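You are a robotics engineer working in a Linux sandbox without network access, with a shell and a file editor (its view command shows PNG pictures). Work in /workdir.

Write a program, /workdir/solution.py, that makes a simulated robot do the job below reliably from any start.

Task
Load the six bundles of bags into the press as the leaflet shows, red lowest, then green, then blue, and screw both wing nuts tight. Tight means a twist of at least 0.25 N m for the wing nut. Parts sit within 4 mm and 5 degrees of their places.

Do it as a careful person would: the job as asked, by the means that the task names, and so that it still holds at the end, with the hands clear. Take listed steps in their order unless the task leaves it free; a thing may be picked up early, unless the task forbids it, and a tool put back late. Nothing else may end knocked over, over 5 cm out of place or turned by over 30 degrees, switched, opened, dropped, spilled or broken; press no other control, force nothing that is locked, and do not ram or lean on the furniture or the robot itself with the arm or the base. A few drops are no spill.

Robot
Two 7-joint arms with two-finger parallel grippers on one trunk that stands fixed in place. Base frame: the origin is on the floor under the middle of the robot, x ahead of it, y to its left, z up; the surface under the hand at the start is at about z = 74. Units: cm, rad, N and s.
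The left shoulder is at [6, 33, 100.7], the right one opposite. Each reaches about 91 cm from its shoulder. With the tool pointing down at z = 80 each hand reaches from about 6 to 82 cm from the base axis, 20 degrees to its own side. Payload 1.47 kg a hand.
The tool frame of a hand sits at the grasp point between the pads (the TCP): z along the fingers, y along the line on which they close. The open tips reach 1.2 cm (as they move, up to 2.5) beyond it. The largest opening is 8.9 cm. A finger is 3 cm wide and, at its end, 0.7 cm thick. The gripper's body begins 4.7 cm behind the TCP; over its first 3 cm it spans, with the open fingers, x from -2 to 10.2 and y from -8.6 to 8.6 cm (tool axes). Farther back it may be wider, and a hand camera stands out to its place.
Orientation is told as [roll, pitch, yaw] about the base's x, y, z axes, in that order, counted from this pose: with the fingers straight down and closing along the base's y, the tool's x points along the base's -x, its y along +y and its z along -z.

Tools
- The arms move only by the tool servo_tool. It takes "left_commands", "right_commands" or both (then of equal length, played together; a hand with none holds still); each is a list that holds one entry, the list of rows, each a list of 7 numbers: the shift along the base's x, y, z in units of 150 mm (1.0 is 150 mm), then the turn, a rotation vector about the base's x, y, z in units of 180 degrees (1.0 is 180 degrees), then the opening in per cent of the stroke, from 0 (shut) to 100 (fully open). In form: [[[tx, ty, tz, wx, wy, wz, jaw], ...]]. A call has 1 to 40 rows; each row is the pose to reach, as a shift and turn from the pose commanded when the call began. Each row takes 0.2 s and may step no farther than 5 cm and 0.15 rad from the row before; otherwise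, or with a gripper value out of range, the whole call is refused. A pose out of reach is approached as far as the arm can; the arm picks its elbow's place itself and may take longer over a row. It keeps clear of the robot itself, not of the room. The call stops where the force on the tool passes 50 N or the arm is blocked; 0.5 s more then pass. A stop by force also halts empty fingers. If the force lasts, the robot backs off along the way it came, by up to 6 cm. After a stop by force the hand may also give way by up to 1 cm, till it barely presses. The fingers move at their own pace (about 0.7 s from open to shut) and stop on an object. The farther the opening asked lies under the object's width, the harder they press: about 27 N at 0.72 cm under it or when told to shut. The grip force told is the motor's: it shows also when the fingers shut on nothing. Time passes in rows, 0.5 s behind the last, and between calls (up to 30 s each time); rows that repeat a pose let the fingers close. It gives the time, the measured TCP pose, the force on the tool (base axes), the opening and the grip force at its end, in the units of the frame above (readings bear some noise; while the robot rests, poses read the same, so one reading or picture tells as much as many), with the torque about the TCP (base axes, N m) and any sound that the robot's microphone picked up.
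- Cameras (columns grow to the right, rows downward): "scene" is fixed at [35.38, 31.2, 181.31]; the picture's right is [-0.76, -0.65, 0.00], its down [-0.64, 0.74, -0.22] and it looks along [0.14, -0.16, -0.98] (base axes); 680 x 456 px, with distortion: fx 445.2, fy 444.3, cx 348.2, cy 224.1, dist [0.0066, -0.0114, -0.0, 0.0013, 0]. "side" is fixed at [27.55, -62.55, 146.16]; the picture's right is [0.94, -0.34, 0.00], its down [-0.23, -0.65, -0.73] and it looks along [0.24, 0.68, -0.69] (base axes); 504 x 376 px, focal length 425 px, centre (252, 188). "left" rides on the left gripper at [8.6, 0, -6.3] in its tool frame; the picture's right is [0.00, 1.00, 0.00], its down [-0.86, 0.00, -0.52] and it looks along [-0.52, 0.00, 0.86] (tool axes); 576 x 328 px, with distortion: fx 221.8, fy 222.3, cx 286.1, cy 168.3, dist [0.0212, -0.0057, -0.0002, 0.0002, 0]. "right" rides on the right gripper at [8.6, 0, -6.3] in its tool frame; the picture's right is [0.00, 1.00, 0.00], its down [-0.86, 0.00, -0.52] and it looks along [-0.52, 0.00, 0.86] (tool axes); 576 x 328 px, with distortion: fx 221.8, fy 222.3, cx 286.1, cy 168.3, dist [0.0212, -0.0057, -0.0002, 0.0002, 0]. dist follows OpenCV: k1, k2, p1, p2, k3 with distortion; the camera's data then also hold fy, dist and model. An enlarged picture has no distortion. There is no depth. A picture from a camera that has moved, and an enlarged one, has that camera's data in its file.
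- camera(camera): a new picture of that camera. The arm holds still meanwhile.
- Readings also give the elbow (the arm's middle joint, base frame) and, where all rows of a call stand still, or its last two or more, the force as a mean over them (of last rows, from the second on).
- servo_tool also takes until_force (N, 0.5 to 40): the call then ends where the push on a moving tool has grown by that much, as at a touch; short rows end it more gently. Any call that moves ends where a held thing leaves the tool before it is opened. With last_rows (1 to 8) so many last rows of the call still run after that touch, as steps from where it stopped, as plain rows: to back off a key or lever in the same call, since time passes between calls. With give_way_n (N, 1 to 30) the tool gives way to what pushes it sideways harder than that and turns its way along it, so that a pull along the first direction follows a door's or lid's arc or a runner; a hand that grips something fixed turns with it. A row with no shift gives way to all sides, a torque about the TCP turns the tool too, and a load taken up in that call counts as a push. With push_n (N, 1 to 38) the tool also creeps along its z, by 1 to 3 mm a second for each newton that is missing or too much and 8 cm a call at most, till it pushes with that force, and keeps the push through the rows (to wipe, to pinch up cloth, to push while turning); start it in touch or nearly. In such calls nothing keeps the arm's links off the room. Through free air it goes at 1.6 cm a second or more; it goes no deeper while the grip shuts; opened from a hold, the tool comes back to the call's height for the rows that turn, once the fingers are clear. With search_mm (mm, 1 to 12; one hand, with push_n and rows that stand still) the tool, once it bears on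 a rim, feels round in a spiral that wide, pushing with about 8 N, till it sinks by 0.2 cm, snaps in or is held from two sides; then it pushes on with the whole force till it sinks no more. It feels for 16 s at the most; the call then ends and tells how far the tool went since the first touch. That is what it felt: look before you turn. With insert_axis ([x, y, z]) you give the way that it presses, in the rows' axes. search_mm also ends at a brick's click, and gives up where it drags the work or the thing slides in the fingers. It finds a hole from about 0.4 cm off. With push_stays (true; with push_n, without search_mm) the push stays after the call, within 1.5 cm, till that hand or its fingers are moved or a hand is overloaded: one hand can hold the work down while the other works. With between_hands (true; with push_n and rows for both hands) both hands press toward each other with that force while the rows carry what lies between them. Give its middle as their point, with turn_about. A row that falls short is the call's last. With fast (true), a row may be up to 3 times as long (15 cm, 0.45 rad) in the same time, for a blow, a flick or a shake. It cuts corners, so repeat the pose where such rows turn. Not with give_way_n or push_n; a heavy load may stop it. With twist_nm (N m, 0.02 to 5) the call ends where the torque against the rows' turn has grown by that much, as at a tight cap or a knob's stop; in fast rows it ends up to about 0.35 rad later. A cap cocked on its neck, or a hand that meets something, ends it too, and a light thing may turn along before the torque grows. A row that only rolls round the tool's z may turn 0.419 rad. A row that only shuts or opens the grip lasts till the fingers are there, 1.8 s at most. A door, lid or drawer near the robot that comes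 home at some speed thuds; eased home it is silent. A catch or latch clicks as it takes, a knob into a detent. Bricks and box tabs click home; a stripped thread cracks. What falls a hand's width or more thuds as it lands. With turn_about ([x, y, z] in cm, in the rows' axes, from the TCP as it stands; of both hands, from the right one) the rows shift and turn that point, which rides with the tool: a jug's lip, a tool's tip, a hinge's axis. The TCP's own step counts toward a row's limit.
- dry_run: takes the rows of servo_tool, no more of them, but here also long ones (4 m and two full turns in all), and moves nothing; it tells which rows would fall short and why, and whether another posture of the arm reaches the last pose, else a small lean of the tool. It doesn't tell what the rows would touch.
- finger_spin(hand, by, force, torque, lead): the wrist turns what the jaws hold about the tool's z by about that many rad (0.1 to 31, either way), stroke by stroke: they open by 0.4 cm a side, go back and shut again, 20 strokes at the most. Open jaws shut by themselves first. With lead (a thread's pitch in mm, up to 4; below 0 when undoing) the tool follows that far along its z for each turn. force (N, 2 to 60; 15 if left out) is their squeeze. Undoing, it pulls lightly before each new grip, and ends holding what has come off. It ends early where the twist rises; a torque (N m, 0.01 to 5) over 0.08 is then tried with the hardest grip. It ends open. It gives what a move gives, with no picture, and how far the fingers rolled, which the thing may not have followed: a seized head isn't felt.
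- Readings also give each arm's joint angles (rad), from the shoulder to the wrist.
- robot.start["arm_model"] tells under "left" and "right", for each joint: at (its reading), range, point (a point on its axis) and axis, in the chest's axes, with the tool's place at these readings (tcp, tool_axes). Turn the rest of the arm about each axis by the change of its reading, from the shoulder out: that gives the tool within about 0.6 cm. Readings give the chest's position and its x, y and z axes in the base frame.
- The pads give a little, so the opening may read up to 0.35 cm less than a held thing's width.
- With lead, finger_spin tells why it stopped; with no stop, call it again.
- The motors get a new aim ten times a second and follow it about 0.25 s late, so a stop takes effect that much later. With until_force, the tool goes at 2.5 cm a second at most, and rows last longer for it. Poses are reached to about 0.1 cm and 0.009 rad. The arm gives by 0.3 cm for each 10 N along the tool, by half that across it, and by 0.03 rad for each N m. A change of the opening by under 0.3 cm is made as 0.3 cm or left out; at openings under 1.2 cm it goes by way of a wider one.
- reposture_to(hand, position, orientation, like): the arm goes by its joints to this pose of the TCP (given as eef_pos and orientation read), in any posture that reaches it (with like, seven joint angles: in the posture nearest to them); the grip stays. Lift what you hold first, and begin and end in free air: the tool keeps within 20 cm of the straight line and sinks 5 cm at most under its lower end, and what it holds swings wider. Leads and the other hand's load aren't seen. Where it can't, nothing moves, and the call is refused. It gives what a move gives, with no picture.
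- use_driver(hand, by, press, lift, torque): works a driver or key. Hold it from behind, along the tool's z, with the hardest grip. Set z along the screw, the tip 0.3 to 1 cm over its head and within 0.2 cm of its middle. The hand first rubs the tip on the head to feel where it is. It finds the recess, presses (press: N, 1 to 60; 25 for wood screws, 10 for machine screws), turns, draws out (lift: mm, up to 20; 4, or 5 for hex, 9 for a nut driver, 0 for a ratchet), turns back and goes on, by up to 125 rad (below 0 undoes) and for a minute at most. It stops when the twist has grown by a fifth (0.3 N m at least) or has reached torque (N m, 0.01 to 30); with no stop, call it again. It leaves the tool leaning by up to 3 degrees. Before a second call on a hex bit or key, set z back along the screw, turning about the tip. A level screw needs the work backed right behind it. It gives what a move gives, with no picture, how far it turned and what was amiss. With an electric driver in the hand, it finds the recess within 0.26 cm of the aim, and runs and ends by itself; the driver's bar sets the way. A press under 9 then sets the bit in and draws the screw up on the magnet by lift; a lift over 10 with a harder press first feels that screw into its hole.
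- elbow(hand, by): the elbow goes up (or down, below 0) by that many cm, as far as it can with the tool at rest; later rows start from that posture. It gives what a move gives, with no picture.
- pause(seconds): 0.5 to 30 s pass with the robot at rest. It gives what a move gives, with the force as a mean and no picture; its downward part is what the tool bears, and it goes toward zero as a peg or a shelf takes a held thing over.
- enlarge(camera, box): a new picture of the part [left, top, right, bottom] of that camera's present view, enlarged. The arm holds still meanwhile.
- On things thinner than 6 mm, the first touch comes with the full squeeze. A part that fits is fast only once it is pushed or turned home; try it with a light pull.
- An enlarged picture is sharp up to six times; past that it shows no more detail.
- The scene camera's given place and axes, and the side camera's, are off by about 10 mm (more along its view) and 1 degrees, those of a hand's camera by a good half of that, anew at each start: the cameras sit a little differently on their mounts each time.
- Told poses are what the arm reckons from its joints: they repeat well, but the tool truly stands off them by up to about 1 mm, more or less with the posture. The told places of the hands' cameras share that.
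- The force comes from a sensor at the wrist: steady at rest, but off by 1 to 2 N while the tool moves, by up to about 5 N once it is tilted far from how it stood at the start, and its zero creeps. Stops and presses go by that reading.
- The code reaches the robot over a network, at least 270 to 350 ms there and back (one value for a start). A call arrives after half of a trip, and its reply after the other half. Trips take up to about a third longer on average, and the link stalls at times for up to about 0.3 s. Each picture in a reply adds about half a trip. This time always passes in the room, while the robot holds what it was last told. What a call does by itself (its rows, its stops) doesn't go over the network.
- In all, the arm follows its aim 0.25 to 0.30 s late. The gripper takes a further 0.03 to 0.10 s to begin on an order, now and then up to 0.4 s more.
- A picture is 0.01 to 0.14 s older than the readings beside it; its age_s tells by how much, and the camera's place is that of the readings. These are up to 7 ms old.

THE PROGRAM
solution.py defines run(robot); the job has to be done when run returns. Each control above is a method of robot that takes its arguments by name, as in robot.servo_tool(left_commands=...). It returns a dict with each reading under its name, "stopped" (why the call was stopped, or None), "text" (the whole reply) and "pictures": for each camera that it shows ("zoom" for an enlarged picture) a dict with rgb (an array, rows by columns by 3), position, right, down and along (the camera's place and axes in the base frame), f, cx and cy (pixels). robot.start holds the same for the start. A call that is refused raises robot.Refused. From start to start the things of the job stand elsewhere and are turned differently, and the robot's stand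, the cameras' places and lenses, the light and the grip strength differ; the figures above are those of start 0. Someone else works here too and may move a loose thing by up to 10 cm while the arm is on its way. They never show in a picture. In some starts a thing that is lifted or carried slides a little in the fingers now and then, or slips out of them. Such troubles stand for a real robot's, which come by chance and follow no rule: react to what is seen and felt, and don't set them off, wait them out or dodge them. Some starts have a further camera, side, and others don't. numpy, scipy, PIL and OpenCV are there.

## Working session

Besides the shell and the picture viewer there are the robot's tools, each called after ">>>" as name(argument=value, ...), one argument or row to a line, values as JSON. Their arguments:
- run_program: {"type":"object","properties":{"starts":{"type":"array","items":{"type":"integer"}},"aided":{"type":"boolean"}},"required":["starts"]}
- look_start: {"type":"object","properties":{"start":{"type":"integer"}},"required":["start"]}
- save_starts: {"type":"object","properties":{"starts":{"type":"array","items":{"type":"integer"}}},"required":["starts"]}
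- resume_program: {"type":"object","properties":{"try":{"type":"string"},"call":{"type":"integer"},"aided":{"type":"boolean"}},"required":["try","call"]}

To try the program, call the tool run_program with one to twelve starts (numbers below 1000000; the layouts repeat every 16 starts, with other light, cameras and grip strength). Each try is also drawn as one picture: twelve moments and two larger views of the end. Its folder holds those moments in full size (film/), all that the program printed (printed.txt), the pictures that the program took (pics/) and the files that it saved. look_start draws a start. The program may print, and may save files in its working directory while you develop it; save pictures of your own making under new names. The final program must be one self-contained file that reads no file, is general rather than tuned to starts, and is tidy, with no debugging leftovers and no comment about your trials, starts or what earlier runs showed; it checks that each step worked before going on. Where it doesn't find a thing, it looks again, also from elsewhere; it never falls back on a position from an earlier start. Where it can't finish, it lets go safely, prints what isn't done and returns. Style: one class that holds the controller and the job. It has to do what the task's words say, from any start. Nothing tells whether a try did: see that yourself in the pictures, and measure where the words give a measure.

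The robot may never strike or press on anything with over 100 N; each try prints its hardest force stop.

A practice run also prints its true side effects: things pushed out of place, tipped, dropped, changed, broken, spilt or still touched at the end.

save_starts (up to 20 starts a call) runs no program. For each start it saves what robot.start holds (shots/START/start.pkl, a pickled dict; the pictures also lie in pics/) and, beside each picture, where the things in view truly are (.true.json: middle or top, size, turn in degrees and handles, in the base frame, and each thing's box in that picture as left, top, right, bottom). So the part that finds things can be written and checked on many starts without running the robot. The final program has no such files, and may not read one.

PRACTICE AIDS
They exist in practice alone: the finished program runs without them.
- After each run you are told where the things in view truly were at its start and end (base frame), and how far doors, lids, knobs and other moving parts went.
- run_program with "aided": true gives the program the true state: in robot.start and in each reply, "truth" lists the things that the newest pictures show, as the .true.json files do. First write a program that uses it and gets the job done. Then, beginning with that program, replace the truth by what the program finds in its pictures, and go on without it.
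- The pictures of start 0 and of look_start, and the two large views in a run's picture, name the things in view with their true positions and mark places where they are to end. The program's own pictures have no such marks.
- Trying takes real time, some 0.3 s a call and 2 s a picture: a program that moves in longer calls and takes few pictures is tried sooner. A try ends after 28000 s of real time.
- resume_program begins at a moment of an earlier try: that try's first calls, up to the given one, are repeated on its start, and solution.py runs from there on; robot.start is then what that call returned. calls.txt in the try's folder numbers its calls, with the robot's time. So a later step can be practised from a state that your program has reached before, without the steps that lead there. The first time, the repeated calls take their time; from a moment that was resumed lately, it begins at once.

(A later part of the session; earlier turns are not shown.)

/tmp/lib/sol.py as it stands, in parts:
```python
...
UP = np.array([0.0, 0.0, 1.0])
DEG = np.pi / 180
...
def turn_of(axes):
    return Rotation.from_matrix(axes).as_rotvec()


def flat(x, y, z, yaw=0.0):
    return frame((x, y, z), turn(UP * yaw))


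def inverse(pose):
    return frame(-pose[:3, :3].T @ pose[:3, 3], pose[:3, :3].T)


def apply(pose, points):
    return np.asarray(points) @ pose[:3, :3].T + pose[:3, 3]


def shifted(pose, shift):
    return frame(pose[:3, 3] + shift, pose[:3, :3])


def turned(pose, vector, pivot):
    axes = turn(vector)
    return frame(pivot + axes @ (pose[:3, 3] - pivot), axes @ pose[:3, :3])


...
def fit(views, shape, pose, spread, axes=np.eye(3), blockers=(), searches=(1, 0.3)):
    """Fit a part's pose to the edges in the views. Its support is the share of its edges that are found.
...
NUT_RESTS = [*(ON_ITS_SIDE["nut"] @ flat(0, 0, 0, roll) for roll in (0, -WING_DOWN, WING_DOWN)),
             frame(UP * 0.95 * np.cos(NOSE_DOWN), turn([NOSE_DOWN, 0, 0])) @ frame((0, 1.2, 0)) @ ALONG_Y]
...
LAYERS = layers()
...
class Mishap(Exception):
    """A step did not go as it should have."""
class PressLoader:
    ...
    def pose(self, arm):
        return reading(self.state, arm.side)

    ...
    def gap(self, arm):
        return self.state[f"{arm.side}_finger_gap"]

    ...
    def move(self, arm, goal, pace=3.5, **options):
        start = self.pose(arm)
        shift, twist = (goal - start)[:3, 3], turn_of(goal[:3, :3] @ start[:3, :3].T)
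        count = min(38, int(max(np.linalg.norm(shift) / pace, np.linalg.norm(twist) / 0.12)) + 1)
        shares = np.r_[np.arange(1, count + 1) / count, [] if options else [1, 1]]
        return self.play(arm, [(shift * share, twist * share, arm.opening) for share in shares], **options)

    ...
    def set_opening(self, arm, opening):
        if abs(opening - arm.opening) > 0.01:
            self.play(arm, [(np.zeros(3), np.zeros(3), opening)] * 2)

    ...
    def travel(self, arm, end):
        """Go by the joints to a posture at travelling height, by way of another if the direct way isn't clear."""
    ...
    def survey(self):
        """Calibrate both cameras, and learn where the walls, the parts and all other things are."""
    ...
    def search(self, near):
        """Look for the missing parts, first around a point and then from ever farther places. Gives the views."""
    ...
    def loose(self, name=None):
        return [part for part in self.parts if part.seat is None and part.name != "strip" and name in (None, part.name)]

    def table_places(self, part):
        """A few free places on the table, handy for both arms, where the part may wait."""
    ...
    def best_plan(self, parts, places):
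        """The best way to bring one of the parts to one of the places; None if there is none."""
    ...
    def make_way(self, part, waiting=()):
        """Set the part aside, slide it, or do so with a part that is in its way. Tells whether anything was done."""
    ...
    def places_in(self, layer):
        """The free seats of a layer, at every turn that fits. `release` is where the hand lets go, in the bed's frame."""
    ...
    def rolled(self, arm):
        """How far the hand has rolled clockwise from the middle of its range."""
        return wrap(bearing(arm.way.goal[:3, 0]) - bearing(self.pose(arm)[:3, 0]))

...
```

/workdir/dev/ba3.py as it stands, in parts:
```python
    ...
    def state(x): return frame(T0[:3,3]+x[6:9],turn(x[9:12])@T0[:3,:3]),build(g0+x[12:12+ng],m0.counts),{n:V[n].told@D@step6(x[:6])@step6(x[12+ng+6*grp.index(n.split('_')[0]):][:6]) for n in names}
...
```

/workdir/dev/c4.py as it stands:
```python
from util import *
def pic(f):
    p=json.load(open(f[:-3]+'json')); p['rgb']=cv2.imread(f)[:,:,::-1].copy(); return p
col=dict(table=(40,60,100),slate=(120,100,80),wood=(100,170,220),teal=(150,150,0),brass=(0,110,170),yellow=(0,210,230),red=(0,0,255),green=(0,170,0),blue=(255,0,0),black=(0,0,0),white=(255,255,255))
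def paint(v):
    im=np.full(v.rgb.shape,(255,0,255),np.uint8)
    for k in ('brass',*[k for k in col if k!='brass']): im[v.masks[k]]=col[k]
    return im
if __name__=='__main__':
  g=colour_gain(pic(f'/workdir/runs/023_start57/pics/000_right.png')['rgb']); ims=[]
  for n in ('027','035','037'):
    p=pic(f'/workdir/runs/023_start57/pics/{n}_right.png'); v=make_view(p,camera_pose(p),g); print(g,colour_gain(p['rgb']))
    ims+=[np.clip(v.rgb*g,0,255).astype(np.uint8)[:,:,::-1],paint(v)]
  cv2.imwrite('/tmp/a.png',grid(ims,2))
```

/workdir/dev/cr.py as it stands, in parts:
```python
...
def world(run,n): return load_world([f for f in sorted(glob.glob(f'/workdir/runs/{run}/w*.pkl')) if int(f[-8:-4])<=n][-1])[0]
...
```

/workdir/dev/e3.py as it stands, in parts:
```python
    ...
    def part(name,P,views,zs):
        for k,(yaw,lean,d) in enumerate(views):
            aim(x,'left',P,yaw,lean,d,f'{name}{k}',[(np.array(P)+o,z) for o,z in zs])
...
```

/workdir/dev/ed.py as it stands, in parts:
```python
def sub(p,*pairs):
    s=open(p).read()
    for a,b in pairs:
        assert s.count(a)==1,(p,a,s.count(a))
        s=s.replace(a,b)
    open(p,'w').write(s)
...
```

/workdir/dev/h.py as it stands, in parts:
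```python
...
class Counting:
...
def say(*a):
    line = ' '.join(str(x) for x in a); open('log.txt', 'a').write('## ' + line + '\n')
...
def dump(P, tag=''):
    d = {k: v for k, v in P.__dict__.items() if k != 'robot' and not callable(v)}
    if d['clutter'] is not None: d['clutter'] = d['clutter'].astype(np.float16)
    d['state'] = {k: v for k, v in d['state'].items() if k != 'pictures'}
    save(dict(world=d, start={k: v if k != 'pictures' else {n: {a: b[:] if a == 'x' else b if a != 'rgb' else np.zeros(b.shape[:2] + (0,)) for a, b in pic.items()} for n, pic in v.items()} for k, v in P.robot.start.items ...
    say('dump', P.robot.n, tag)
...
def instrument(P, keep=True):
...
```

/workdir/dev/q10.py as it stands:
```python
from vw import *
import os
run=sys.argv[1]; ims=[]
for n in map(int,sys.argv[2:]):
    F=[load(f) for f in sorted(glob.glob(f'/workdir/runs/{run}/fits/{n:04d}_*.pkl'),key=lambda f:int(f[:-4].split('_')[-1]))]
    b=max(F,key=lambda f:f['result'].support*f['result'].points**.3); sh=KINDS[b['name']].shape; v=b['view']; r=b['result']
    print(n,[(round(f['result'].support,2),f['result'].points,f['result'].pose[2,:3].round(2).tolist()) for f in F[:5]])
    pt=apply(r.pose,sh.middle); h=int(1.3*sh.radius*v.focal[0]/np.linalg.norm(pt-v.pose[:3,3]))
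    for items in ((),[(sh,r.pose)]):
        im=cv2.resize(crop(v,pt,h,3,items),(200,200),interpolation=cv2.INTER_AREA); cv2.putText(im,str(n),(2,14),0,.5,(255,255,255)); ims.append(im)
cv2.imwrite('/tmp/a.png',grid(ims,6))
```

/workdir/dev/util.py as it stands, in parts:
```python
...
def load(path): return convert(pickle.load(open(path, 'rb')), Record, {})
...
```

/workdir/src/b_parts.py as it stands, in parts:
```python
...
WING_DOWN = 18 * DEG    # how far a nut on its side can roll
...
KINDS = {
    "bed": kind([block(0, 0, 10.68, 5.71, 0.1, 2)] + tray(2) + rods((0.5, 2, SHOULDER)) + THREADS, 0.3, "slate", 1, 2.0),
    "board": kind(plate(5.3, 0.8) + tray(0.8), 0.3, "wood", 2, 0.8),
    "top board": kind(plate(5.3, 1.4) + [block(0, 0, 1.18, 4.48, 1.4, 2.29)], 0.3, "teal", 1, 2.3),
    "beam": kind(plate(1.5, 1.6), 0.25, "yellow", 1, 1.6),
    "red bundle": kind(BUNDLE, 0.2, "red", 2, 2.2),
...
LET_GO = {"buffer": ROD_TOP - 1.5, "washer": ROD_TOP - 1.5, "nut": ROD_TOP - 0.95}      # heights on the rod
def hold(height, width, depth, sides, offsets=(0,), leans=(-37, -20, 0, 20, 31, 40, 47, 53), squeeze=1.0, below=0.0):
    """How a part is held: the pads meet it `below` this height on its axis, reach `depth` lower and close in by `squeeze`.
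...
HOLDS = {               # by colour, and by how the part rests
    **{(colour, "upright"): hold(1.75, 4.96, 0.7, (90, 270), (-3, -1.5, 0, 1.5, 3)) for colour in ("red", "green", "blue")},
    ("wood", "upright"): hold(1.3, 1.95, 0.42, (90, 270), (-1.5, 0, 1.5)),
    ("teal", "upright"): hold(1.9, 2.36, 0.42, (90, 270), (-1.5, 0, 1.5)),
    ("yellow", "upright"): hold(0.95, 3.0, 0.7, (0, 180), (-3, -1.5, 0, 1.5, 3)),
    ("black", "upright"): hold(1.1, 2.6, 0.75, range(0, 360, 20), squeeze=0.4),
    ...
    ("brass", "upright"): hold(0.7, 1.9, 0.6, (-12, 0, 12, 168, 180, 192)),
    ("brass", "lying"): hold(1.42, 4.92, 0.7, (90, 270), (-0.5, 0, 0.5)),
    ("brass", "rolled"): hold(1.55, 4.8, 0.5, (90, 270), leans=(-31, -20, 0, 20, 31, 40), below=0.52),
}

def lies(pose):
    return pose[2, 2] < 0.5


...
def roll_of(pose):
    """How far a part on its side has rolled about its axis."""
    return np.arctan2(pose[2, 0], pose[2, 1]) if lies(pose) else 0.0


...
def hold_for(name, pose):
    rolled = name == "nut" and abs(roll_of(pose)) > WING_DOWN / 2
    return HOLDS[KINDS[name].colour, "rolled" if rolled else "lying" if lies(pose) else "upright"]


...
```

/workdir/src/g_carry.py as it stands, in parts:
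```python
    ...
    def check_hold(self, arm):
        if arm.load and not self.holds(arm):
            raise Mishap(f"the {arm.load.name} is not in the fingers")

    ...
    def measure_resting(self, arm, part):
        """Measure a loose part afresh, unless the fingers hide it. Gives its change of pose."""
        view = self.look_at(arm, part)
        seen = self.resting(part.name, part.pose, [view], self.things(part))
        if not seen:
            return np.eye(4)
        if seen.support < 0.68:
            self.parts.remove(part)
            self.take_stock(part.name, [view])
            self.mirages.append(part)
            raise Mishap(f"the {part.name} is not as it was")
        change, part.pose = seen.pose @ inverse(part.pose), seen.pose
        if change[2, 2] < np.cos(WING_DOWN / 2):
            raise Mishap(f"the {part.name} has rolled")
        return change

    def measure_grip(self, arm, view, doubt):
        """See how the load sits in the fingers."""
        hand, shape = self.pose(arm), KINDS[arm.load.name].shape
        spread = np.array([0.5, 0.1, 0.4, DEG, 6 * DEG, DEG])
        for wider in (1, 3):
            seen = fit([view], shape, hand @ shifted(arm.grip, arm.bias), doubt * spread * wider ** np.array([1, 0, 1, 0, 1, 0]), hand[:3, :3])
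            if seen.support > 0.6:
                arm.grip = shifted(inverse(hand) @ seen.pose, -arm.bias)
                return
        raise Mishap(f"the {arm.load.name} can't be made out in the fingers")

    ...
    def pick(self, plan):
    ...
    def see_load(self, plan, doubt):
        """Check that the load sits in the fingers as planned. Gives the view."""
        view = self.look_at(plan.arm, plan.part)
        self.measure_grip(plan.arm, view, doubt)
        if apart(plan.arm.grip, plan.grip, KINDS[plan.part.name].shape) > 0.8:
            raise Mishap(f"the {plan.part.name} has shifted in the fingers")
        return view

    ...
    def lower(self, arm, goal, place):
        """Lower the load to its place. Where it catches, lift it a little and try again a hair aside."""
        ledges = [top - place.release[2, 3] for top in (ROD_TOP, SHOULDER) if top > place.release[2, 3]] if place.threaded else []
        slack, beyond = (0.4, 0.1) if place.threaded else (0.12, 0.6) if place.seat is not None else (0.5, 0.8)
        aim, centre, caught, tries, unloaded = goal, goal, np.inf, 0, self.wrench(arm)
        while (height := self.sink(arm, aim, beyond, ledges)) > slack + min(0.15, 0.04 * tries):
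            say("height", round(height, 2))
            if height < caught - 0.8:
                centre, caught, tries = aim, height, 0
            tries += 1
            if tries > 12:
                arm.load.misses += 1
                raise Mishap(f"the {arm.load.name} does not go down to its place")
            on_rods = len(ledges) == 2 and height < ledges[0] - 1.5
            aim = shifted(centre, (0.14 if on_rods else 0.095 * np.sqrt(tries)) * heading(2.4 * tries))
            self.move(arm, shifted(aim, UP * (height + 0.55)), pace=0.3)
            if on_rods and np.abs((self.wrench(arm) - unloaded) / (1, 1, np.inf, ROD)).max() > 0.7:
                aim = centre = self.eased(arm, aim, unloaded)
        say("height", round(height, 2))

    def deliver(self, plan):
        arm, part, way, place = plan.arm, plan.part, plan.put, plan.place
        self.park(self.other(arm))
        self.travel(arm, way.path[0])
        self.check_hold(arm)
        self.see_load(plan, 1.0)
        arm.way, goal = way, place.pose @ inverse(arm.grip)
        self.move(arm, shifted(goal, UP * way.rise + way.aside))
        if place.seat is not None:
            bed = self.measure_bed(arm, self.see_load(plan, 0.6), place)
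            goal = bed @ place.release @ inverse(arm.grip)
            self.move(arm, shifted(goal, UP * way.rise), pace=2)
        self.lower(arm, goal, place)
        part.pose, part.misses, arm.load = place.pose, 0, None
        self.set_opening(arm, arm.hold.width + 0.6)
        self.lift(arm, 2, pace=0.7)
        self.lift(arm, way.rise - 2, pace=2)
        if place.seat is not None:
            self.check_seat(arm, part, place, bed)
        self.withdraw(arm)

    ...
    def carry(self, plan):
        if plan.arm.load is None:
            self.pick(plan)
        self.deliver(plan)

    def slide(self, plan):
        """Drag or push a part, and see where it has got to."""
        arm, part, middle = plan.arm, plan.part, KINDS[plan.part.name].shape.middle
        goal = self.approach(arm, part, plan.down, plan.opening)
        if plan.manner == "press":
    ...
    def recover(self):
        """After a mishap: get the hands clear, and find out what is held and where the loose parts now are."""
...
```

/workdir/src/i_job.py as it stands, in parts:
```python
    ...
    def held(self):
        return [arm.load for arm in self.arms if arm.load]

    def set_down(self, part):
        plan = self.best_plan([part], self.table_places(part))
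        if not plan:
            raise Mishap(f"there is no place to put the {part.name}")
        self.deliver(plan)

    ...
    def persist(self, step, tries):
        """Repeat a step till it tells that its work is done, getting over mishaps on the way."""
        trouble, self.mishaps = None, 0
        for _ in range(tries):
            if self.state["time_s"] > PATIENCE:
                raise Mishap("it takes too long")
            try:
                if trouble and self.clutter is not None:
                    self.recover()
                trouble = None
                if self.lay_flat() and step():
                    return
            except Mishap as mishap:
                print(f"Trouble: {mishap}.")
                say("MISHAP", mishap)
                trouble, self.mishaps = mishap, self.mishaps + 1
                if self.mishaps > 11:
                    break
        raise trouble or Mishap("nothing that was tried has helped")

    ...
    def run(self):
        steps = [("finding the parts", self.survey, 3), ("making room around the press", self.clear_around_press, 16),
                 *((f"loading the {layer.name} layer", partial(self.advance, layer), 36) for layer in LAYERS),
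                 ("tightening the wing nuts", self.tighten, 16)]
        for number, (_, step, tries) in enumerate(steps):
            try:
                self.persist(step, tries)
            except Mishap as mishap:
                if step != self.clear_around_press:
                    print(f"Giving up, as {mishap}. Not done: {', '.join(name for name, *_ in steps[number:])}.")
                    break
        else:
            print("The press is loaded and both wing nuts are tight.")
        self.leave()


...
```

View /tmp/a.png

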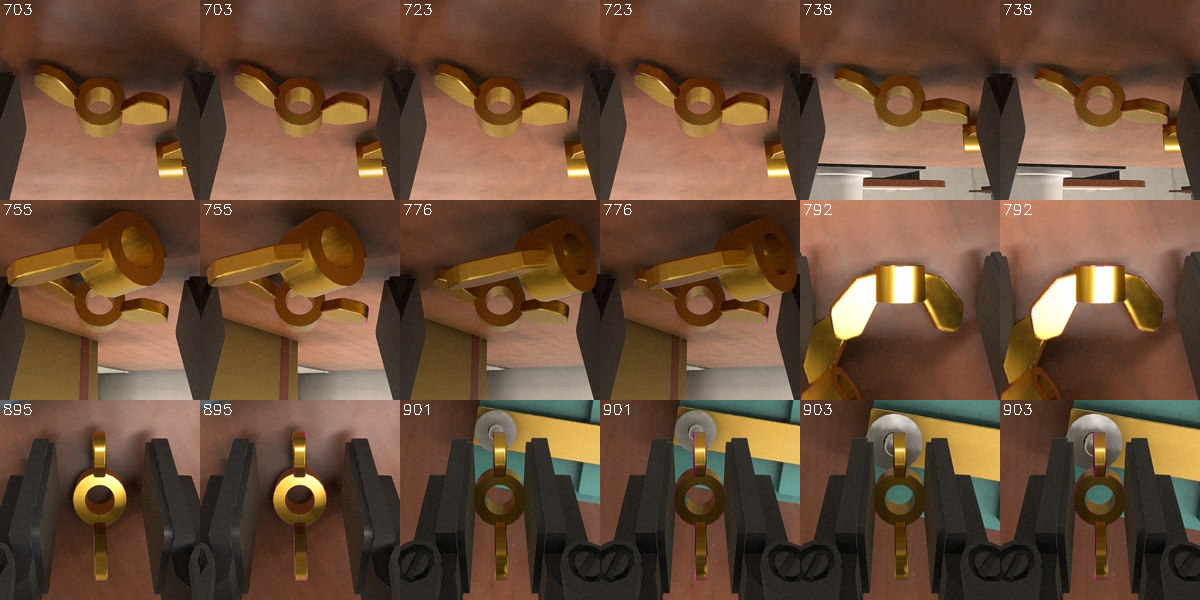

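```bash
cd /workdir/dev; cp -r ../src /tmp/src_w9; cat > /tmp/e1.py <<'E'
import sys; sys.path.insert(0,'/workdir/dev')
from ed import *
S='/workdir/src/'
sub(S+'b_parts.py',
('''    ("brass", "lying"): hold(1.42, 4.92, 0.7, (90, 270), (-0.5, 0, 0.5)),
    ("brass", "rolled"): hold(1.55, 4.8, 0.5, (90, 270), leans=(-31, -20, 0, 20, 31, 40), below=0.52),
''','''    ("brass", "lying"): hold(1.55, 4.85, 0.5, (90, 270), leans=(-31, -20, 0, 20), below=0.52),
'''),
('''    rolled = name == "nut" and abs(roll_of(pose)) > WING_DOWN / 2
    return HOLDS[KINDS[name].colour, "rolled" if rolled else "lying" if lies(pose) else "upright"]
''','''    return HOLDS[KINDS[name].colour, "lying" if lies(pose) else "upright"]
'''))
sub(S+'g_carry.py',
('''        if change[2, 2] < np.cos(WING_DOWN / 2):
            raise Mishap(f"the {part.name} has rolled")
        return change
''','''        if part.name == "nut":
            change = turned(change, -turn_of(change[:3, :3]) * (1, 1, 0), apply(seen.pose, KINDS["nut"].shape.middle))
        if change[2, 2] < np.cos(9 * DEG):
            raise Mishap(f"the {part.name} has tilted")
        return change
'''),
('''        """See how the load sits in the fingers."""
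''','''        """See how the load sits in the fingers. A nut that is held by its wings may have rolled."""
'''),
('''        for wider in (1, 3):
            seen = fit([view], shape, hand @ shifted(arm.grip, arm.bias), doubt * spread * wider ** np.array([1, 0, 1, 0, 1, 0]), hand[:3, :3])
            if seen.support > 0.6:
                arm.grip = shifted(inverse(hand) @ seen.pose, -arm.bias)
                return
''','''        rolls = (0, -WING_DOWN, WING_DOWN) if arm.hold is HOLDS["brass", "lying"] else (0,)
        for wider in (1, np.array([3, 1, 3, 1, 3, 1])):
            seen = max((fit([view], shape, hand @ shifted(arm.grip, arm.bias) @ flat(0, 0, 0, roll), doubt * spread * wider, hand[:3, :3])
                        for roll in rolls), key=lambda each: each.support)
            if seen.support > 0.6:
                arm.grip = shifted(inverse(hand) @ seen.pose, -arm.bias)
                return
        arm.load.misses += 1
'''),
('''        slack, beyond = (0.4, 0.1) if place.threaded else (0.12, 0.6) if place.seat is not None else (0.5, 0.8)
''','''        slack, beyond = (0.4, 0.1) if place.threaded else (0.12, 0.6) if place.seat is not None else (0.5 + arm.load.misses, 0.8)
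        headway = 0.1 if arm.load.name in LET_GO else 0.8
'''),
('''            if height < caught - 0.8:
''','''            if height < caught - headway:
'''),
('''        self.see_load(plan, 1.0)
        arm.way''','''        if part.misses < 2:
            self.see_load(plan, 1.0)
        arm.way'''))
sub(S+'i_job.py',
('''    def set_down(self, part):
        plan = self.best_plan([part], self.table_places(part))
''','''    def set_down(self, part):
        """Put a held part on the table. One that has given trouble is set down by feel and sought afresh."""
        plan, unsure = self.best_plan([part], self.table_places(part)), part.misses > 1
'''),
('''        self.deliver(plan)

    def lay_flat''','''        self.deliver(plan)
        if unsure:
            self.parts.remove(part)
            self.search(plan.place.pose[:3, 3])

    def lay_flat'''),
('self.mishaps > 11','self.mishaps > 20'),
('partial(self.advance, layer), 36)','partial(self.advance, layer), 50)'),
('self.clear_around_press, 16)','self.clear_around_press, 20)'))
E
python /tmp/e1.py; cat > f4.py <<'E'

def run(robot):
    """nut drop test: skips the stack; puts the nuts on the bare rods' tops is not possible, so stand them upright again"""
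    P = PressLoader(Counting(robot, robot.start, 0)); P.robot.limit = 420
    rng = np.random.default_rng(int(abs(robot.start['left_eef_pos'][1]) * 100))
    try:
        P.survey(); instrument(P); dump(P, 'survey')
        for rnd in range(9):
            try:
                if not P.held():
                    nuts = P.loose('nut')
                    lying = [n for n in nuts if lies(n.pose)]
                    nut = (lying or nuts)[0]; was = lies(nut.pose); rest = nut.pose[2, :3].round(2)
                    plan = P.best_plan([nut], P.table_places(nut))
                    if not plan:
                        print('no plan', nut.pose[:3, 3]); P.make_way(nut); continue
                    lean = np.degrees(np.arcsin(plan.pick.goal[2, 0])).round()
                    print(P.robot.n, 'pick', 'lying' if was else 'upright', rest, 'lean', lean, end=' ')
                    P.pick(plan); arm = plan.arm
                    P.travel(arm, plan.put.path[0]); P.check_hold(arm)
                    print('held', P.gap(arm), end=' ')
                    P.see_load(plan, 1.0); print('seen')
                    arm.way = plan.put
                    P.move(arm, shifted(plan.put.goal, UP * rng.uniform(8, 16)))
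                    P.move(arm, turned(P.pose(arm), P.pose(arm)[:3, 1] * rng.uniform(-.4, .4), P.pose(arm)[:3, 3]))
                    P.set_opening(arm, arm.hold.width + 0.8)
                    raise Mishap('test drop')
                else:
                    P.set_down(P.held()[0])
            except Mishap as e:
                print('->', e); say('MISHAP', e); P.recover(); dump(P, 'rec')
    except Exception:
        say(traceback.format_exc()); print(traceback.format_exc()[-400:])
    print('calls', P.robot.n, 'time', P.state['time_s'])
E
./build.sh dev/h.py dev/f4.py; python names.py; cat util.py | head -30; cat q7.py | head -30
```

```text
2145 solution.py
unknown self attrs set()
unused methods {'__getattr__', '__init__'}
undefined set()
unused {None, 'ft', 'fill', 'json', 'rnd', 'restore', 'sys', 'p6', '_', 'time'}
import sys,pickle,glob,json,time
sys.path.insert(0,'/tmp/lib')
from sol import *
np.set_printoptions(precision=3,suppress=True,linewidth=170)
def mkv(pic,D=np.eye(4)):
    img=pic['rgb']; fy=pic.get('fy',pic['f'])
    if pic.get('dist') is not None:
        K=np.array([[pic['f'],0,pic['cx']-.5],[0,fy,pic['cy']-.5],[0,0,1]])
        mx,my=cv2.initUndistortRectifyMap(K,np.array(pic['dist'],float),None,K,img.shape[1::-1],cv2.CV_32FC1)
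        img=cv2.remap(img,mx,my,cv2.INTER_CUBIC,borderMode=cv2.BORDER_REPLICATE)
    told=frame(pic['position'],Rotation.from_matrix(np.c_[pic['right'],pic['down'],pic['along']]).as_matrix())
    return Record(rgb=img,focal=np.array([pic['f'],fy]),centre=np.array([pic['cx'],pic['cy']])-.5,told=told,pose=told@D,blockers=[])
def draw(v,items,sc=1,blockers=()):
    im=cv2.resize(v.rgb[:,:,::-1],None,fx=sc,fy=sc,interpolation=cv2.INTER_CUBIC).copy()
    for m,T in items:
        for u in (outline_in_view(v,m,T,np.eye(3),blockers).pixels+.5)*sc:
            im[max(0,int(u[1]-.5)):int(u[1]+1.5),max(0,int(u[0]-.5)):int(u[0]+1.5)]=(255,0,255)
    return im
def grid(ims,cols):
    H=max(i.shape[0] for i in ims); W=max(i.shape[1] for i in ims)
    M=np.zeros(((len(ims)+cols-1)//cols*H,cols*W,3),np.uint8)
    for k,i in enumerate(ims): M[k//cols*H:k//cols*H+i.shape[0],k%cols*W:k%cols*W+i.shape[1]]=i
    return M
def ps(T): return f'{T[:3,3]} {np.degrees(Rotation.from_matrix(T[:3,:3]).as_euler("xyz")).round(2)}'
def p6(T): return f'{T[:3,3]} {np.degrees(turn_of(T[:3,:3])).round(2)}'
NAMES={'press bed':'bed','press board':'board','top board':'top board','press beam':'beam','red banded bundle':'red bundle','green banded bundle':'green bundle','blue banded bundle':'blue bundle','rubber buffer':'buffer','washer':'washer','wing nut':'nut'}
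import types
def convert(x, to, memo):
    if id(x) in memo: return memo[id(x)]
    if isinstance(x, (Record, types.SimpleNamespace)):
from vw import *
ims=[]
def show(P,pl,tag):
    if not pl: print(tag,'NO PLAN'); return
    g=pl.down.goal; print(tag,pl.manner,pl.arm.side,round(pl.cost,1),'shift',pl.shift,'z',g[:3,2],'y',g[:3,1],'at',g[:3,3])
    G=gripper(round(pl.opening,1)); im=top(P,9,[(G.fingers,g),(G.fingers,shifted(g,pl.shift)),(G.body,g)])
    c=pl.part.pose[:3,3]; ims.append(cv2.getRectSubPix(im,(300,340),(float((ROOM_HIGH[1]-20-c[1])*9),float((ROOM_HIGH[0]-c[0])*9))))
for k in ():
    run,n,name,pt,calls=CASES[k]; P=world(run,n); P.hunt(name,views(run,calls[:5],P)); t=time.time()
    show(P,P.toppling_plan(P.parts[-1]),k); print('   ',round(time.time()-t,1))
for run,n,name in (('026_start48',525,'buffer'),('026_start68',795,'nut'),('026_start63',510,'blue bundle')):
    P=world(run,n); t=time.time()
    part=P.loose(name)[-1]; print(run,part.pose[:3,3],P.pick_cost(part.name,part.pose,P.things(part)))
    for s,b in islice(P.slides(part),16):
        if b: print('  blockers',[x.name for x in b],s); continue
        pl=P.sliding_plan(part,s); show(P,pl,f'  {s} {time.time()-t:.0f}s')
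        if pl: break
cv2.imwrite('/tmp/a.png',grid(ims,4))
```

```bash
cd /workdir/dev; cat cr.py | head -20; cat > q11.py <<'E'
from vw import *
import re
for st in range(48,58):
    run=f'023_start{st}'; L=open(f'/workdir/runs/{run}/log.txt').read()
    m=re.findall(r'## dump (\d+) advance washer',L)
    if not m: continue
    P=world(run,int(m[-1])); out=[]
    for p in P.parts: vars(p).setdefault('moves',0)
    nut=P.loose('nut')[0]; t=time.time()
    nut.pose=flat(*nut.pose[:3,3],st)@NUT_RESTS[1]
    pl=P.best_plan([nut],P.places_in(LAYERS[-1])); out.append(('own',nut.pose[:2,3].round(), pl and round(pl.cost,1)))
    tp=P.best_plan([nut],P.table_places(nut)); out.append(('aside',tp and round(tp.cost,1)))
    if tp:
        nut.pose=tp.place.pose
        pl=P.best_plan([nut],P.places_in(LAYERS[-1])); out.append(('then',pl and round(pl.cost,1), pl and np.degrees(np.arccos(-pl.put.goal[2,2])).round()))
    print(st,P.bed.pose[:2,3],out,round(time.time()-t))
E
python q11.py
```

```text
from util import *
import sol; sol.say=print
def world(run,n): return load_world([f for f in sorted(glob.glob(f'/workdir/runs/{run}/w*.pkl')) if int(f[-8:-4])<=n][-1])[0]
def view(run,n,P):
    side=[int('right' in l.split()[3]) for l in open(f'/workdir/runs/{run}/log.txt') if l.startswith(f'{n} ')][0]
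    v=load(sorted(glob.glob(f'/workdir/runs/{run}/fits/{n:04d}_*.pkl'))[0])['view']
    return make_view(dict(rgb=v.rgb,f=v.focal[0],fy=v.focal[1],cx=v.centre[0]+.5,cy=v.centre[1]+.5),v.pose,P.arms[side].gain,v.blockers)
if __name__=='__main__':
  ims=[]
  for run,name,calls in (('022_start37','nut',(570,580,603)),('022_start36','board',(242,245,277))):
    for n in calls:
        P=world(run,n); v=view(run,n,P); part=P.loose(name)[0]; t=time.time()
        r=P.resting(name,part.pose,[v],P.things(part)); print(run,n,round(r.support,2),apply(r.pose,KINDS[name].shape.middle),r.pose[2,:3],round(time.time()-t,1))
        ims.append(draw(v,[(KINDS[name].shape,r.pose)],1)[:,80:500])
    part.pose=r.pose; L=[l for l in LAYERS if l.name==name][-1]; t=time.time()
    pl=P.best_plan([part],P.places_in(L)); print('plan',pl and (pl.cost,pl.pick.goal[:3,2],pl.put.goal[:3,2]),time.time()-t)
  cv2.imwrite('/tmp/a.png',grid(ims,3))
48 [63.463 10.841] [('own', array([ 82., -21.]), np.float64(1.5)), ('aside', np.float64(2.5)), ('then', np.float64(0.4), np.float64(70.0))] 1
49 [64.552  4.169] [('own', array([ 55., -11.]), np.float64(0.3)), ('aside', np.float64(0.8)), ('then', np.float64(0.3), np.float64(70.0))] 2
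50 [63.994 15.454] [('own', array([53.,  4.]), np.float64(0.3)), ('aside', np.float64(1.0)), ('then', np.float64(1.4), np.float64(70.0))] 3
51 [64.049  1.244] [('own', array([ 82., -28.]), None), ('aside', np.float64(2.5)), ('then', np.float64(5.4), np.float64(90.0))] 1
52 [61.046  3.139] [('own', array([ 62., -26.]), np.float64(0.7)), ('aside', np.float64(0.6)), ('then', np.float64(0.4), np.float64(70.0))] 1
53 [62.15   3.597] [('own', array([ 50., -37.]), np.float64(0.3)), ('aside', np.float64(0.2)), ('then', np.float64(4.8), np.float64(90.0))] 2
54 [64.247  5.74 ] [('own', array([ 49., -29.]), np.float64(0.4)), ('aside', np.float64(0.5)), ('then', np.float64(4.9), np.float64(90.0))] 2
55 [64.971  4.126] [('own', array([ 64., -36.]), np.float64(4.3)), ('aside', np.float64(0.2)), ('then', np.float64(4.7), np.float64(90.0))] 1
56 [63.836 13.062] [('own', array([ 75., -32.]), np.float64(0.6)), ('aside', np.float64(1.9)), ('then', np.float64(5.3), np.float64(90.0))] 2
```

>>> run_program(
  starts=[67,71,74,76],
  aided=true,
)

```text
start 67: the program ran to its end; ended at 435 s after 149 calls; force stops 0; side effects: none; picture: runs/028_start67/film.png
truly, at the start (base frame, cm): press bed middle [64.1, 1.1, 83.1], turned -93.0 degrees; red banded bundle middle [63.5, 42.3, 75.1], turned -100.0 degrees; red banded bundle middle [83.8, -41.1, 75.1], turned -37.0 degrees; press board middle [45.0, 32.2, 74.8], turned 63.0 degrees; green banded bundle middle [56.1, -40.2, 75.1], turned 100.0 degrees; green banded bundle middle [63.0, 32.9, 75.1], turned -111.0 degrees; press board middle [36.7, -18.4, 74.8], turned -1.0 degrees; blue banded bundle middle [68.1, 22.5, 75.1], turned 64.0 degrees; blue banded bundle middle [60.1, -17.4, 75.1], turned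 -171.0 degrees; top board middle [50.8, 4.2, 75.1], turned -90.0 degrees; press beam middle [82.2, 33.9, 74.8], turned 63.0 degrees; rubber buffer middle [59.7, 17.9, 74.9], turned -94.0 degrees; rubber buffer middle [37.2, 4.1, 74.9], turned 25.0 degrees; washer middle [74.6, -11.3, 75.9], turned -90.0 degrees; washer middle [74.6, -17.3, 75.9], turned -90.0 degrees; wing nut middle [58.5, -29.8, 74.9], turned 102.0 degrees
truly, at the end (base frame, cm): press bed middle [64.1, 1.1, 83.1], turned -93.0 degrees; red banded bundle middle [63.5, 42.3, 75.1], turned -100.0 degrees; red banded bundle middle [83.8, -41.1, 75.1], turned -37.0 degrees; press board middle [45.0, 32.2, 74.8], turned 63.0 degrees; green banded bundle middle [56.1, -40.2, 75.1], turned 100.0 degrees; green banded bundle middle [63.0, 32.9, 75.1], turned -111.0 degrees; press board middle [36.7, -18.4, 74.8], turned -1.0 degrees; blue banded bundle middle [68.1, 22.5, 75.1], turned 64.0 degrees; blue banded bundle middle [60.1, -17.4, 75.1], turned -171.0 degrees; top board middle [51.1, 4.1, 75.1], turned -88.0 degrees; press beam middle [82.2, 33.9, 74.8], turned 63.0 degrees; rubber buffer middle [59.7, 17.9, 74.9], turned -94.0 degrees; rubber buffer middle [37.2, 4.1, 74.9], turned 25.0 degrees; washer middle [74.6, -11.3, 75.9], turned -90.0 degrees; washer middle [74.6, -17.3, 75.9], turned -90.0 degrees; wing nut middle [44.0, -7.4, 74.8], turned 68.0 degrees
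33 pick lying [ 0.  1. -0.] lean 20.0 held 4.91 seen
-> test drop
55 pick lying [-0.31  0.95  0.  ] lean 0.0 held 4.91 -> the nut has shifted in the fingers
77 pick lying [-0.  1.  0.] lean 0.0 held 4.83 -> the nut has shifted in the fingers
100 pick lying [0.31 0.95 0.  ] lean 0.0 held 4.83 seen
-> test drop
no plan [45.   -1.45 74.94]
-> stopped in row 2 (right hand): the held thing left the tool; the commanded pose is now the measured one
no plan [45.2  -1.33 74.95]
-> the nut is not as it was
142 pick lying [ 0.    0.85 -0.53] lean 20.0 -> the nut is not as it was
calls 149 time 435.0

start 71: the program ran to its end; ended at 337 s after 135 calls; force stops 0; side effects: prs nut0 is still touched; picture: runs/028_start71/film.png
truly, at the start (base frame, cm): press bed middle [64.9, 4.2, 83.1], turned -92.0 degrees; red banded bundle middle [85.3, 39.0, 75.1], turned 120.0 degrees; red banded bundle middle [64.8, -12.2, 75.1], turned -109.0 degrees; press board middle [42.4, 26.3, 74.8], turned -151.0 degrees; green banded bundle middle [88.6, -29.4, 75.1], turned 7.0 degrees; green banded bundle middle [65.3, 41.3, 75.1], turned 109.0 degrees; press board middle [47.6, -20.5, 74.8], turned 92.0 degrees; blue banded bundle middle [62.7, 24.6, 75.1], turned -90.0 degrees; blue banded bundle middle [64.6, -26.3, 75.1], turned -51.0 degrees; top board middle [48.0, 3.8, 75.1], turned -93.0 degrees; press beam middle [74.2, 29.2, 74.8], turned -90.0 degrees; rubber buffer middle [60.7, 33.5, 74.9], turned 180.0 degrees; rubber buffer middle [76.1, -1.9, 74.9], turned -75.0 degrees; washer middle [74.6, -11.3, 75.9], turned -90.0 degrees; washer middle [74.6, -17.3, 75.9], turned -90.0 degrees; wing nut middle [63.7, -36.6, 74.9], turned 27.0 degrees
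truly, at the end (base frame, cm): press bed middle [64.9, 4.2, 83.1], turned -92.0 degrees; red banded bundle middle [85.3, 39.0, 75.1], turned 120.0 degrees; red banded bundle middle [64.8, -12.2, 75.1], turned -109.0 degrees; press board middle [42.4, 26.3, 74.8], turned -151.0 degrees; green banded bundle middle [88.6, -29.4, 75.1], turned 7.0 degrees; green banded bundle middle [65.3, 41.3, 75.1], turned 109.0 degrees; press board middle [47.6, -20.5, 74.8], turned 92.0 degrees; blue banded bundle middle [62.7, 24.6, 75.1], turned -90.0 degrees; blue banded bundle middle [64.6, -26.3, 75.1], turned -51.0 degrees; top board middle [48.0, 3.8, 75.1], turned -93.0 degrees; press beam middle [74.2, 29.2, 74.8], turned -90.0 degrees; rubber buffer middle [60.7, 33.5, 74.9], turned 180.0 degrees; rubber buffer middle [76.1, -1.9, 74.9], turned -75.0 degrees; washer middle [74.6, -11.3, 75.9], turned -90.0 degrees; washer middle [74.6, -17.3, 75.9], turned -90.0 degrees; wing nut middle [36.1, -7.0, 102.5], turned -88.0 degrees
33 pick lying [-0.31  0.95 -0.  ] lean 0.0 -> stopped in row 5 (right hand): the held thing left the tool; the commanded pose is now the measured one
49 pick lying [0.31 0.95 0.  ] lean 0.0 held 4.92 -> the nut has shifted in the fingers
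71 pick lying [-0.  1.  0.] lean 0.0 held 4.85 -> the nut has shifted in the fingers
95 pick lying [-0.31  0.95  0.  ] lean 0.0 held 4.85 seen
-> test drop
119 pick lying [-0.31  0.95  0.  ] lean 0.0 held 4.92 -> the nut has shifted in the fingers
-> there is no place to put the nut
-> there is no place to put the nut
calls 135 time 337.1

start 74: the program ran to its end; ended at 535 s after 202 calls; force stops 0; side effects: prs bundle red0 is still touched; picture: runs/028_start74/film.png
truly, at the start (base frame, cm): press bed middle [63.4, 2.9, 83.1], turned -89.0 degrees; red banded bundle middle [61.4, 39.1, 75.1], turned -155.0 degrees; red banded bundle middle [60.7, -24.7, 75.1], turned -77.0 degrees; press board middle [43.4, 30.4, 74.8], turned 172.0 degrees; green banded bundle middle [63.4, -16.9, 75.1], turned -87.0 degrees; green banded bundle middle [62.1, 28.4, 75.1], turned -87.0 degrees; press board middle [35.0, -7.4, 74.8], turned -93.0 degrees; blue banded bundle middle [63.7, 18.7, 75.1], turned -98.0 degrees; blue banded bundle middle [64.4, -37.1, 75.1], turned -55.0 degrees; top board middle [39.8, 12.8, 75.1], turned -176.0 degrees; press beam middle [73.6, 30.3, 74.8], turned -94.0 degrees; rubber buffer middle [73.5, 9.1, 74.9], turned 6.0 degrees; rubber buffer middle [51.5, -14.5, 74.9], turned -178.0 degrees; washer middle [73.6, -16.8, 75.9], turned -89.0 degrees; washer middle [73.6, -22.8, 75.9], turned -89.0 degrees; wing nut middle [81.8, -26.8, 74.9], turned 50.0 degrees
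truly, at the end (base frame, cm): 
32 pick lying [-0.  1. -0.] lean 0.0 held 4.92 seen
-> test drop
54 pick lying [-0.31  0.95  0.  ] lean -20.0 held 4.92 -> the nut has shifted in the fingers
77 pick lying [0. 1. 0.] lean 0.0 held 4.84 -> the nut has shifted in the fingers
100 pick lying [0.31 0.95 0.  ] lean 0.0 held 4.84 seen
-> test drop
122 pick lying [-0.31  0.95  0.  ] lean 0.0 held 4.84 seen
-> test drop
144 pick upright [0. 0. 1.] lean 0.0 -> the nut is not as it was
no plan [65.22 38.82 75.44]
-> the red bundle does not go down to its place
calls 202 time 535.1

start 76: the program ran to its end; ended at 832 s after 191 calls; force stops 0; side effects: none; picture: runs/028_start76/film.png
truly, at the start (base frame, cm): press bed middle [64.5, 8.8, 83.1], turned -89.0 degrees; red banded bundle middle [65.1, 44.1, 75.1], turned -71.0 degrees; red banded bundle middle [56.6, -19.0, 75.1], turned -157.0 degrees; press board middle [46.7, 32.9, 74.8], turned 9.0 degrees; green banded bundle middle [58.3, -7.1, 75.1], turned -94.0 degrees; green banded bundle middle [65.0, 34.4, 75.1], turned -90.0 degrees; press board middle [41.8, -10.6, 74.8], turned -108.0 degrees; blue banded bundle middle [65.7, 27.5, 75.1], turned -94.0 degrees; blue banded bundle middle [56.8, -32.8, 75.1], turned -136.0 degrees; top board middle [39.1, 10.8, 75.1], turned -175.0 degrees; press beam middle [74.3, 34.1, 74.8], turned -91.0 degrees; rubber buffer middle [54.0, 16.2, 74.9], turned 70.0 degrees; rubber buffer middle [73.7, 2.3, 74.9], turned -85.0 degrees; washer middle [74.1, -4.7, 75.9], turned -90.0 degrees; washer middle [74.2, -10.7, 75.9], turned -90.0 degrees; wing nut middle [70.8, -26.2, 74.9], turned -137.0 degrees
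truly, at the end (base frame, cm): press bed middle [64.5, 8.8, 83.1], turned -89.0 degrees; red banded bundle middle [65.1, 44.1, 75.1], turned -71.0 degrees; red banded bundle middle [56.6, -19.0, 75.1], turned -157.0 degrees; press board middle [46.7, 32.9, 74.8], turned 9.0 degrees; green banded bundle middle [58.3, -7.1, 75.1], turned -94.0 degrees; green banded bundle middle [65.0, 34.4, 75.1], turned -90.0 degrees; press board middle [41.8, -10.6, 74.8], turned -108.0 degrees; blue banded bundle middle [65.7, 27.5, 75.1], turned -94.0 degrees; blue banded bundle middle [56.8, -32.8, 75.1], turned -136.0 degrees; top board middle [39.1, 10.8, 75.1], turned -175.0 degrees; press beam middle [74.3, 34.1, 74.8], turned -91.0 degrees; rubber buffer middle [54.0, 16.2, 74.9], turned 70.0 degrees; rubber buffer middle [73.7, 2.3, 74.9], turned -85.0 degrees; washer middle [74.2, -3.5, 75.9], turned -91.0 degrees; washer middle [74.1, -9.5, 75.9], turned -92.0 degrees; wing nut middle [37.5, -0.7, 74.8], turned 71.0 degrees
no plan [ 87.67 -28.56  74.95]
no plan [ 71.91 -26.46  74.95]
-> the nut is not as it was
53 pick lying [-0.31  0.95  0.  ] lean -31.0 -> the nut is not as it was
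no plan [ 71.54 -26.99  75.08]
-> the nut is not as it was
109 pick lying [-0.31  0.95  0.  ] lean -31.0 held 4.85 seen
-> test drop
133 pick lying [-0.2   0.93  0.31] lean -20.0 -> the nut is not as it was
no plan [ 71.64 -26.97  75.45]
158 pick lying [-0.    0.85 -0.53] lean -20.0 held 4.91 seen
-> test drop
180 pick lying [-0.  1.  0.] lean 0.0 -> the fingers don't fit around the nut
calls 191 time 831.6
```

```bash
cd /workdir/dev; cat > q12.py <<'E'
from vw import *
import re,os
rows=[]
for d in sorted(glob.glob('/workdir/runs/02[0-9]_start*')):
    if not os.path.exists(d+'/fits'): continue
    L=[l for l in open(d+'/log.txt') if not l.startswith('      |')]
    for i,l in enumerate(L):
        if not(l[0].isdigit() and ' servo_tool {} ' in l and L[i-1].startswith('## fit nut')): continue
        n=int(l.split()[0])
        k=i-1
        while not L[k][0].isdigit(): k-=1
        j=k-1
        while not L[j][0].isdigit(): j-=1
        if 'until_force' not in L[j] or 'enlarge' not in L[k]: continue
        z=float(re.search(r'p=\[([^\]]*)\]',l).group(1).split()[2]); gap=float(re.search(r'gap=([\d.]+)',l).group(1))
        if z>79 or gap<3: continue
        F=[load(f) for f in glob.glob(f'{d}/fits/{n-1:04d}_*.pkl')]
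        b=max(F,key=lambda f:f['result'].support*f['result'].points**.3); v=b['view'].pose; r=b['result'].pose
        y=v[:3,0]; hor=np.cross(y,UP); a=np.degrees(np.arctan2(v[:3,2]@hor,-v[2,2]))
        out='ok'; c=0
        for m in L[i:]:
            if m[0].isdigit(): c+=1
            if 'TESTDROP' in m or 'test drop' in m: out='ok(test)'; break
            if 'MISHAP' in m: out=f'{c}:'+('left' if 'left the tool' in m else m[10:45].strip()); break
            if '## seat' in m or '## dump' in m: break
        rest='rolled' if abs(r[2,0])>.15 else 'nose' if r[2,2]<-.3 else 'level'
        rows.append((rest,int(round(a+31)) if 1 else 0,gap,out,d[-11:],n))
from collections import Counter,defaultdict
D=defaultdict(list)
for r in rows: D[(r[4][:3]=='028',r[0],int(round(r[1]/10)*10))].append(r)
for k in sorted(D):
    bad=[(r[3],r[2],r[4],r[5]) for r in D[k] if not r[3].startswith('ok') and 'shifted' not in r[3]]
    print(k,len(D[k]),'bad',bad)
E
python q12.py
```

```text
(False, 'level', 20) 1 bad []
(False, 'level', 30) 4 bad [('2:left', 4.92, '023_start51', 515), ('4:left', 4.91, '027_start67', 620)]
(False, 'level', 60) 22 bad []
(False, 'level', 80) 17 bad [('2:left', 4.92, '026_start68', 737), ('3:left', 4.91, '027_start65', 709)]
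(False, 'level', 100) 1 bad []
(False, 'nose', 30) 1 bad []
(False, 'nose', 100) 3 bad []
(False, 'rolled', 20) 3 bad [('2:left', 4.83, '027_start67', 676)]
(False, 'rolled', 30) 2 bad []
(False, 'rolled', 40) 2 bad [('1:the nut is not in the fingers', 3.91, '023_start48', 766), ('1:the nut is not in the fingers', 3.91, '023_start48', 786)]
(False, 'rolled', 60) 9 bad [('4:left', 4.83, '022_start37', 557), ('6:left', 4.85, '022_start41', 499)]
(False, 'rolled', 80) 11 bad [('1:left', 3.78, '026_start59', 536), ('1:the nut is not in the fingers', 3.82, '026_start59', 555), ('1:the nut is not in the fingers', 4.16, '027_start66', 668), ('1:the nut is not in the fingers', 3.75, '027_start67', 722), ('1:left', 3.83, '027_start67', 742), ('1:the nut is not in the fingers', 3.67, '027_start71', 704), ('1:the nut is not in the fingers', 3.73, '027_start71', 724)]
(False, 'rolled', 90) 5 bad [('1:left', 3.75, '027_start67', 637), ('4:left', 4.85, '027_start71', 739), ('2:left', 4.72, '027_start71', 756), ('2:left', 4.85, '027_start71', 777), ('5:left', 4.85, '027_start71', 814)]
(True, 'level', 40) 1 bad []
(True, 'level', 60) 4 bad [('3:left', 4.92, '028_start71', 41)]
(True, 'level', 80) 1 bad []
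(True, 'nose', 60) 1 bad []
(True, 'nose', 80) 1 bad []
(True, 'rolled', 60) 7 bad []
(True, 'rolled', 90) 1 bad []
```

```bash
cd /workdir/dev; W=130 ./lg 028_start76 26 110 | grep -v "^## fit" | sed -e 's/T=\[[^]]*\]//; s/F=\[[^]]*\]//' | grep -E "MISHAP|enlarge|until|push_n" | cut -c1-120; grep -n "MISHAP" ../runs/028_start76/log.txt | head -3; python - <<'E'
import re
L=open('/workdir/runs/028_start76/log.txt').read().split('\n')
n=0;out=[]
for i,l in enumerate(L):
    if l[:1].isdigit():
        n=int(l.split()[0])
        if 'enlarge' in l: out.append(n)
print(out)
E
```

```text
36 enlarge {camera: right, box: [140, 140, 428, 304]}
38 {until_force: 2.5} t=103.0 r p=[ 88.65 -28.59 77.02]   gap=6.39 g=0.1
41 {until_force: 6} t=108.6 r p=[ 87.95 -26.17 77.26]   gap=4.91 g=27.9
51 enlarge {camera: right, box: [143, 117, 431, 281]}
## MISHAP the nut is not as it was
57 enlarge {camera: right, box: [141, 13, 429, 177]}
59 {until_force: 2.5} t=165.3 r p=[ 88.46 -25.84 76.73]   gap=6.09 g=0.0
60 enlarge {camera: right, box: [139, 145, 427, 309]}
## MISHAP the nut is not as it was
100 enlarge {camera: right, box: [141, 118, 429, 282]}
## MISHAP the nut is not as it was
184:## MISHAP the nut is not as it was
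209:## MISHAP the nut is not as it was
3020:## MISHAP the nut is not as it was
[36, 51, 57, 60, 100, 115, 118, 124, 138, 147, 162, 165, 171, 185, 188]
```

```bash
cd /workdir/dev; python q10.py 028_start76 36 51 57 60 100 115 118 138 147 | cut -c1-230 | sed 's/np.float64//g'
```

```text
36 [((0.84), 237, [0.0, 1.0, -0.0]), ((0.67), 257, [-0.31, 0.95, -0.0]), ((0.72), 257, [0.31, 0.95, -0.0]), ((0.59), 236, [-0.0, 0.85, -0.53])]
51 [((0.57), 249, [-0.0, 1.0, 0.0]), ((0.52), 189, [-0.31, 0.95, -0.0]), ((0.42), 237, [0.31, 0.95, 0.0]), ((0.56), 256, [-0.0, 0.85, -0.53]), ((0.57), 229, [0.25, 0.97, 0.02])]
57 [((0.51), 234, [-0.0, 1.0, 0.0]), ((0.88), 241, [-0.31, 0.95, 0.0]), ((0.43), 241, [0.31, 0.95, 0.0]), ((0.32), 235, [0.0, 0.85, -0.53])]
60 [((0.56), 244, [0.0, 1.0, -0.0]), ((0.67), 233, [-0.31, 0.95, 0.0]), ((0.59), 230, [0.31, 0.95, -0.0]), ((0.23), 237, [-0.0, 0.85, -0.53]), ((0.16), 225, [0.0, -0.0, 1.0])]
100 [((0.58), 252, [-0.0, 1.0, -0.0]), ((0.67), 249, [-0.31, 0.95, -0.0]), ((0.58), 215, [0.31, 0.95, -0.0]), ((0.54), 243, [0.0, 0.85, -0.53]), ((0.68), 247, [-0.19, 0.98, -0.11])
115 [((0.52), 234, [-0.0, 1.0, 0.0]), ((0.88), 240, [-0.31, 0.95, -0.0]), ((0.44), 240, [0.31, 0.95, 0.0]), ((0.38), 235, [-0.0, 0.85, -0.53])]
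118 [((0.56), 244, [0.0, 1.0, -0.0]), ((0.69), 232, [-0.31, 0.95, 0.0]), ((0.53), 230, [0.31, 0.95, -0.0]), ((0.31), 247, [-0.0, 0.85, -0.53])]
138 [((0.39), 235, [-0.0, 1.0, -0.0]), ((0.27), 241, [-0.31, 0.95, -0.0]), ((0.3), 238, [0.31, 0.95, -0.0]), ((0.32), 237, [0.0, 0.85, -0.53]), ((0.47), 223, [-0.08, 0.83, 0.55])]
147 [((0.54), 193, [-0.0, 1.0, -0.0]), ((0.59), 203, [-0.31, 0.95, -0.0]), ((0.54), 151, [0.31, 0.95, -0.0]), ((0.57), 254, [-0.0, 0.85, -0.53]), ((0.78), 249, [-0.15, 0.95, -0.28]
```

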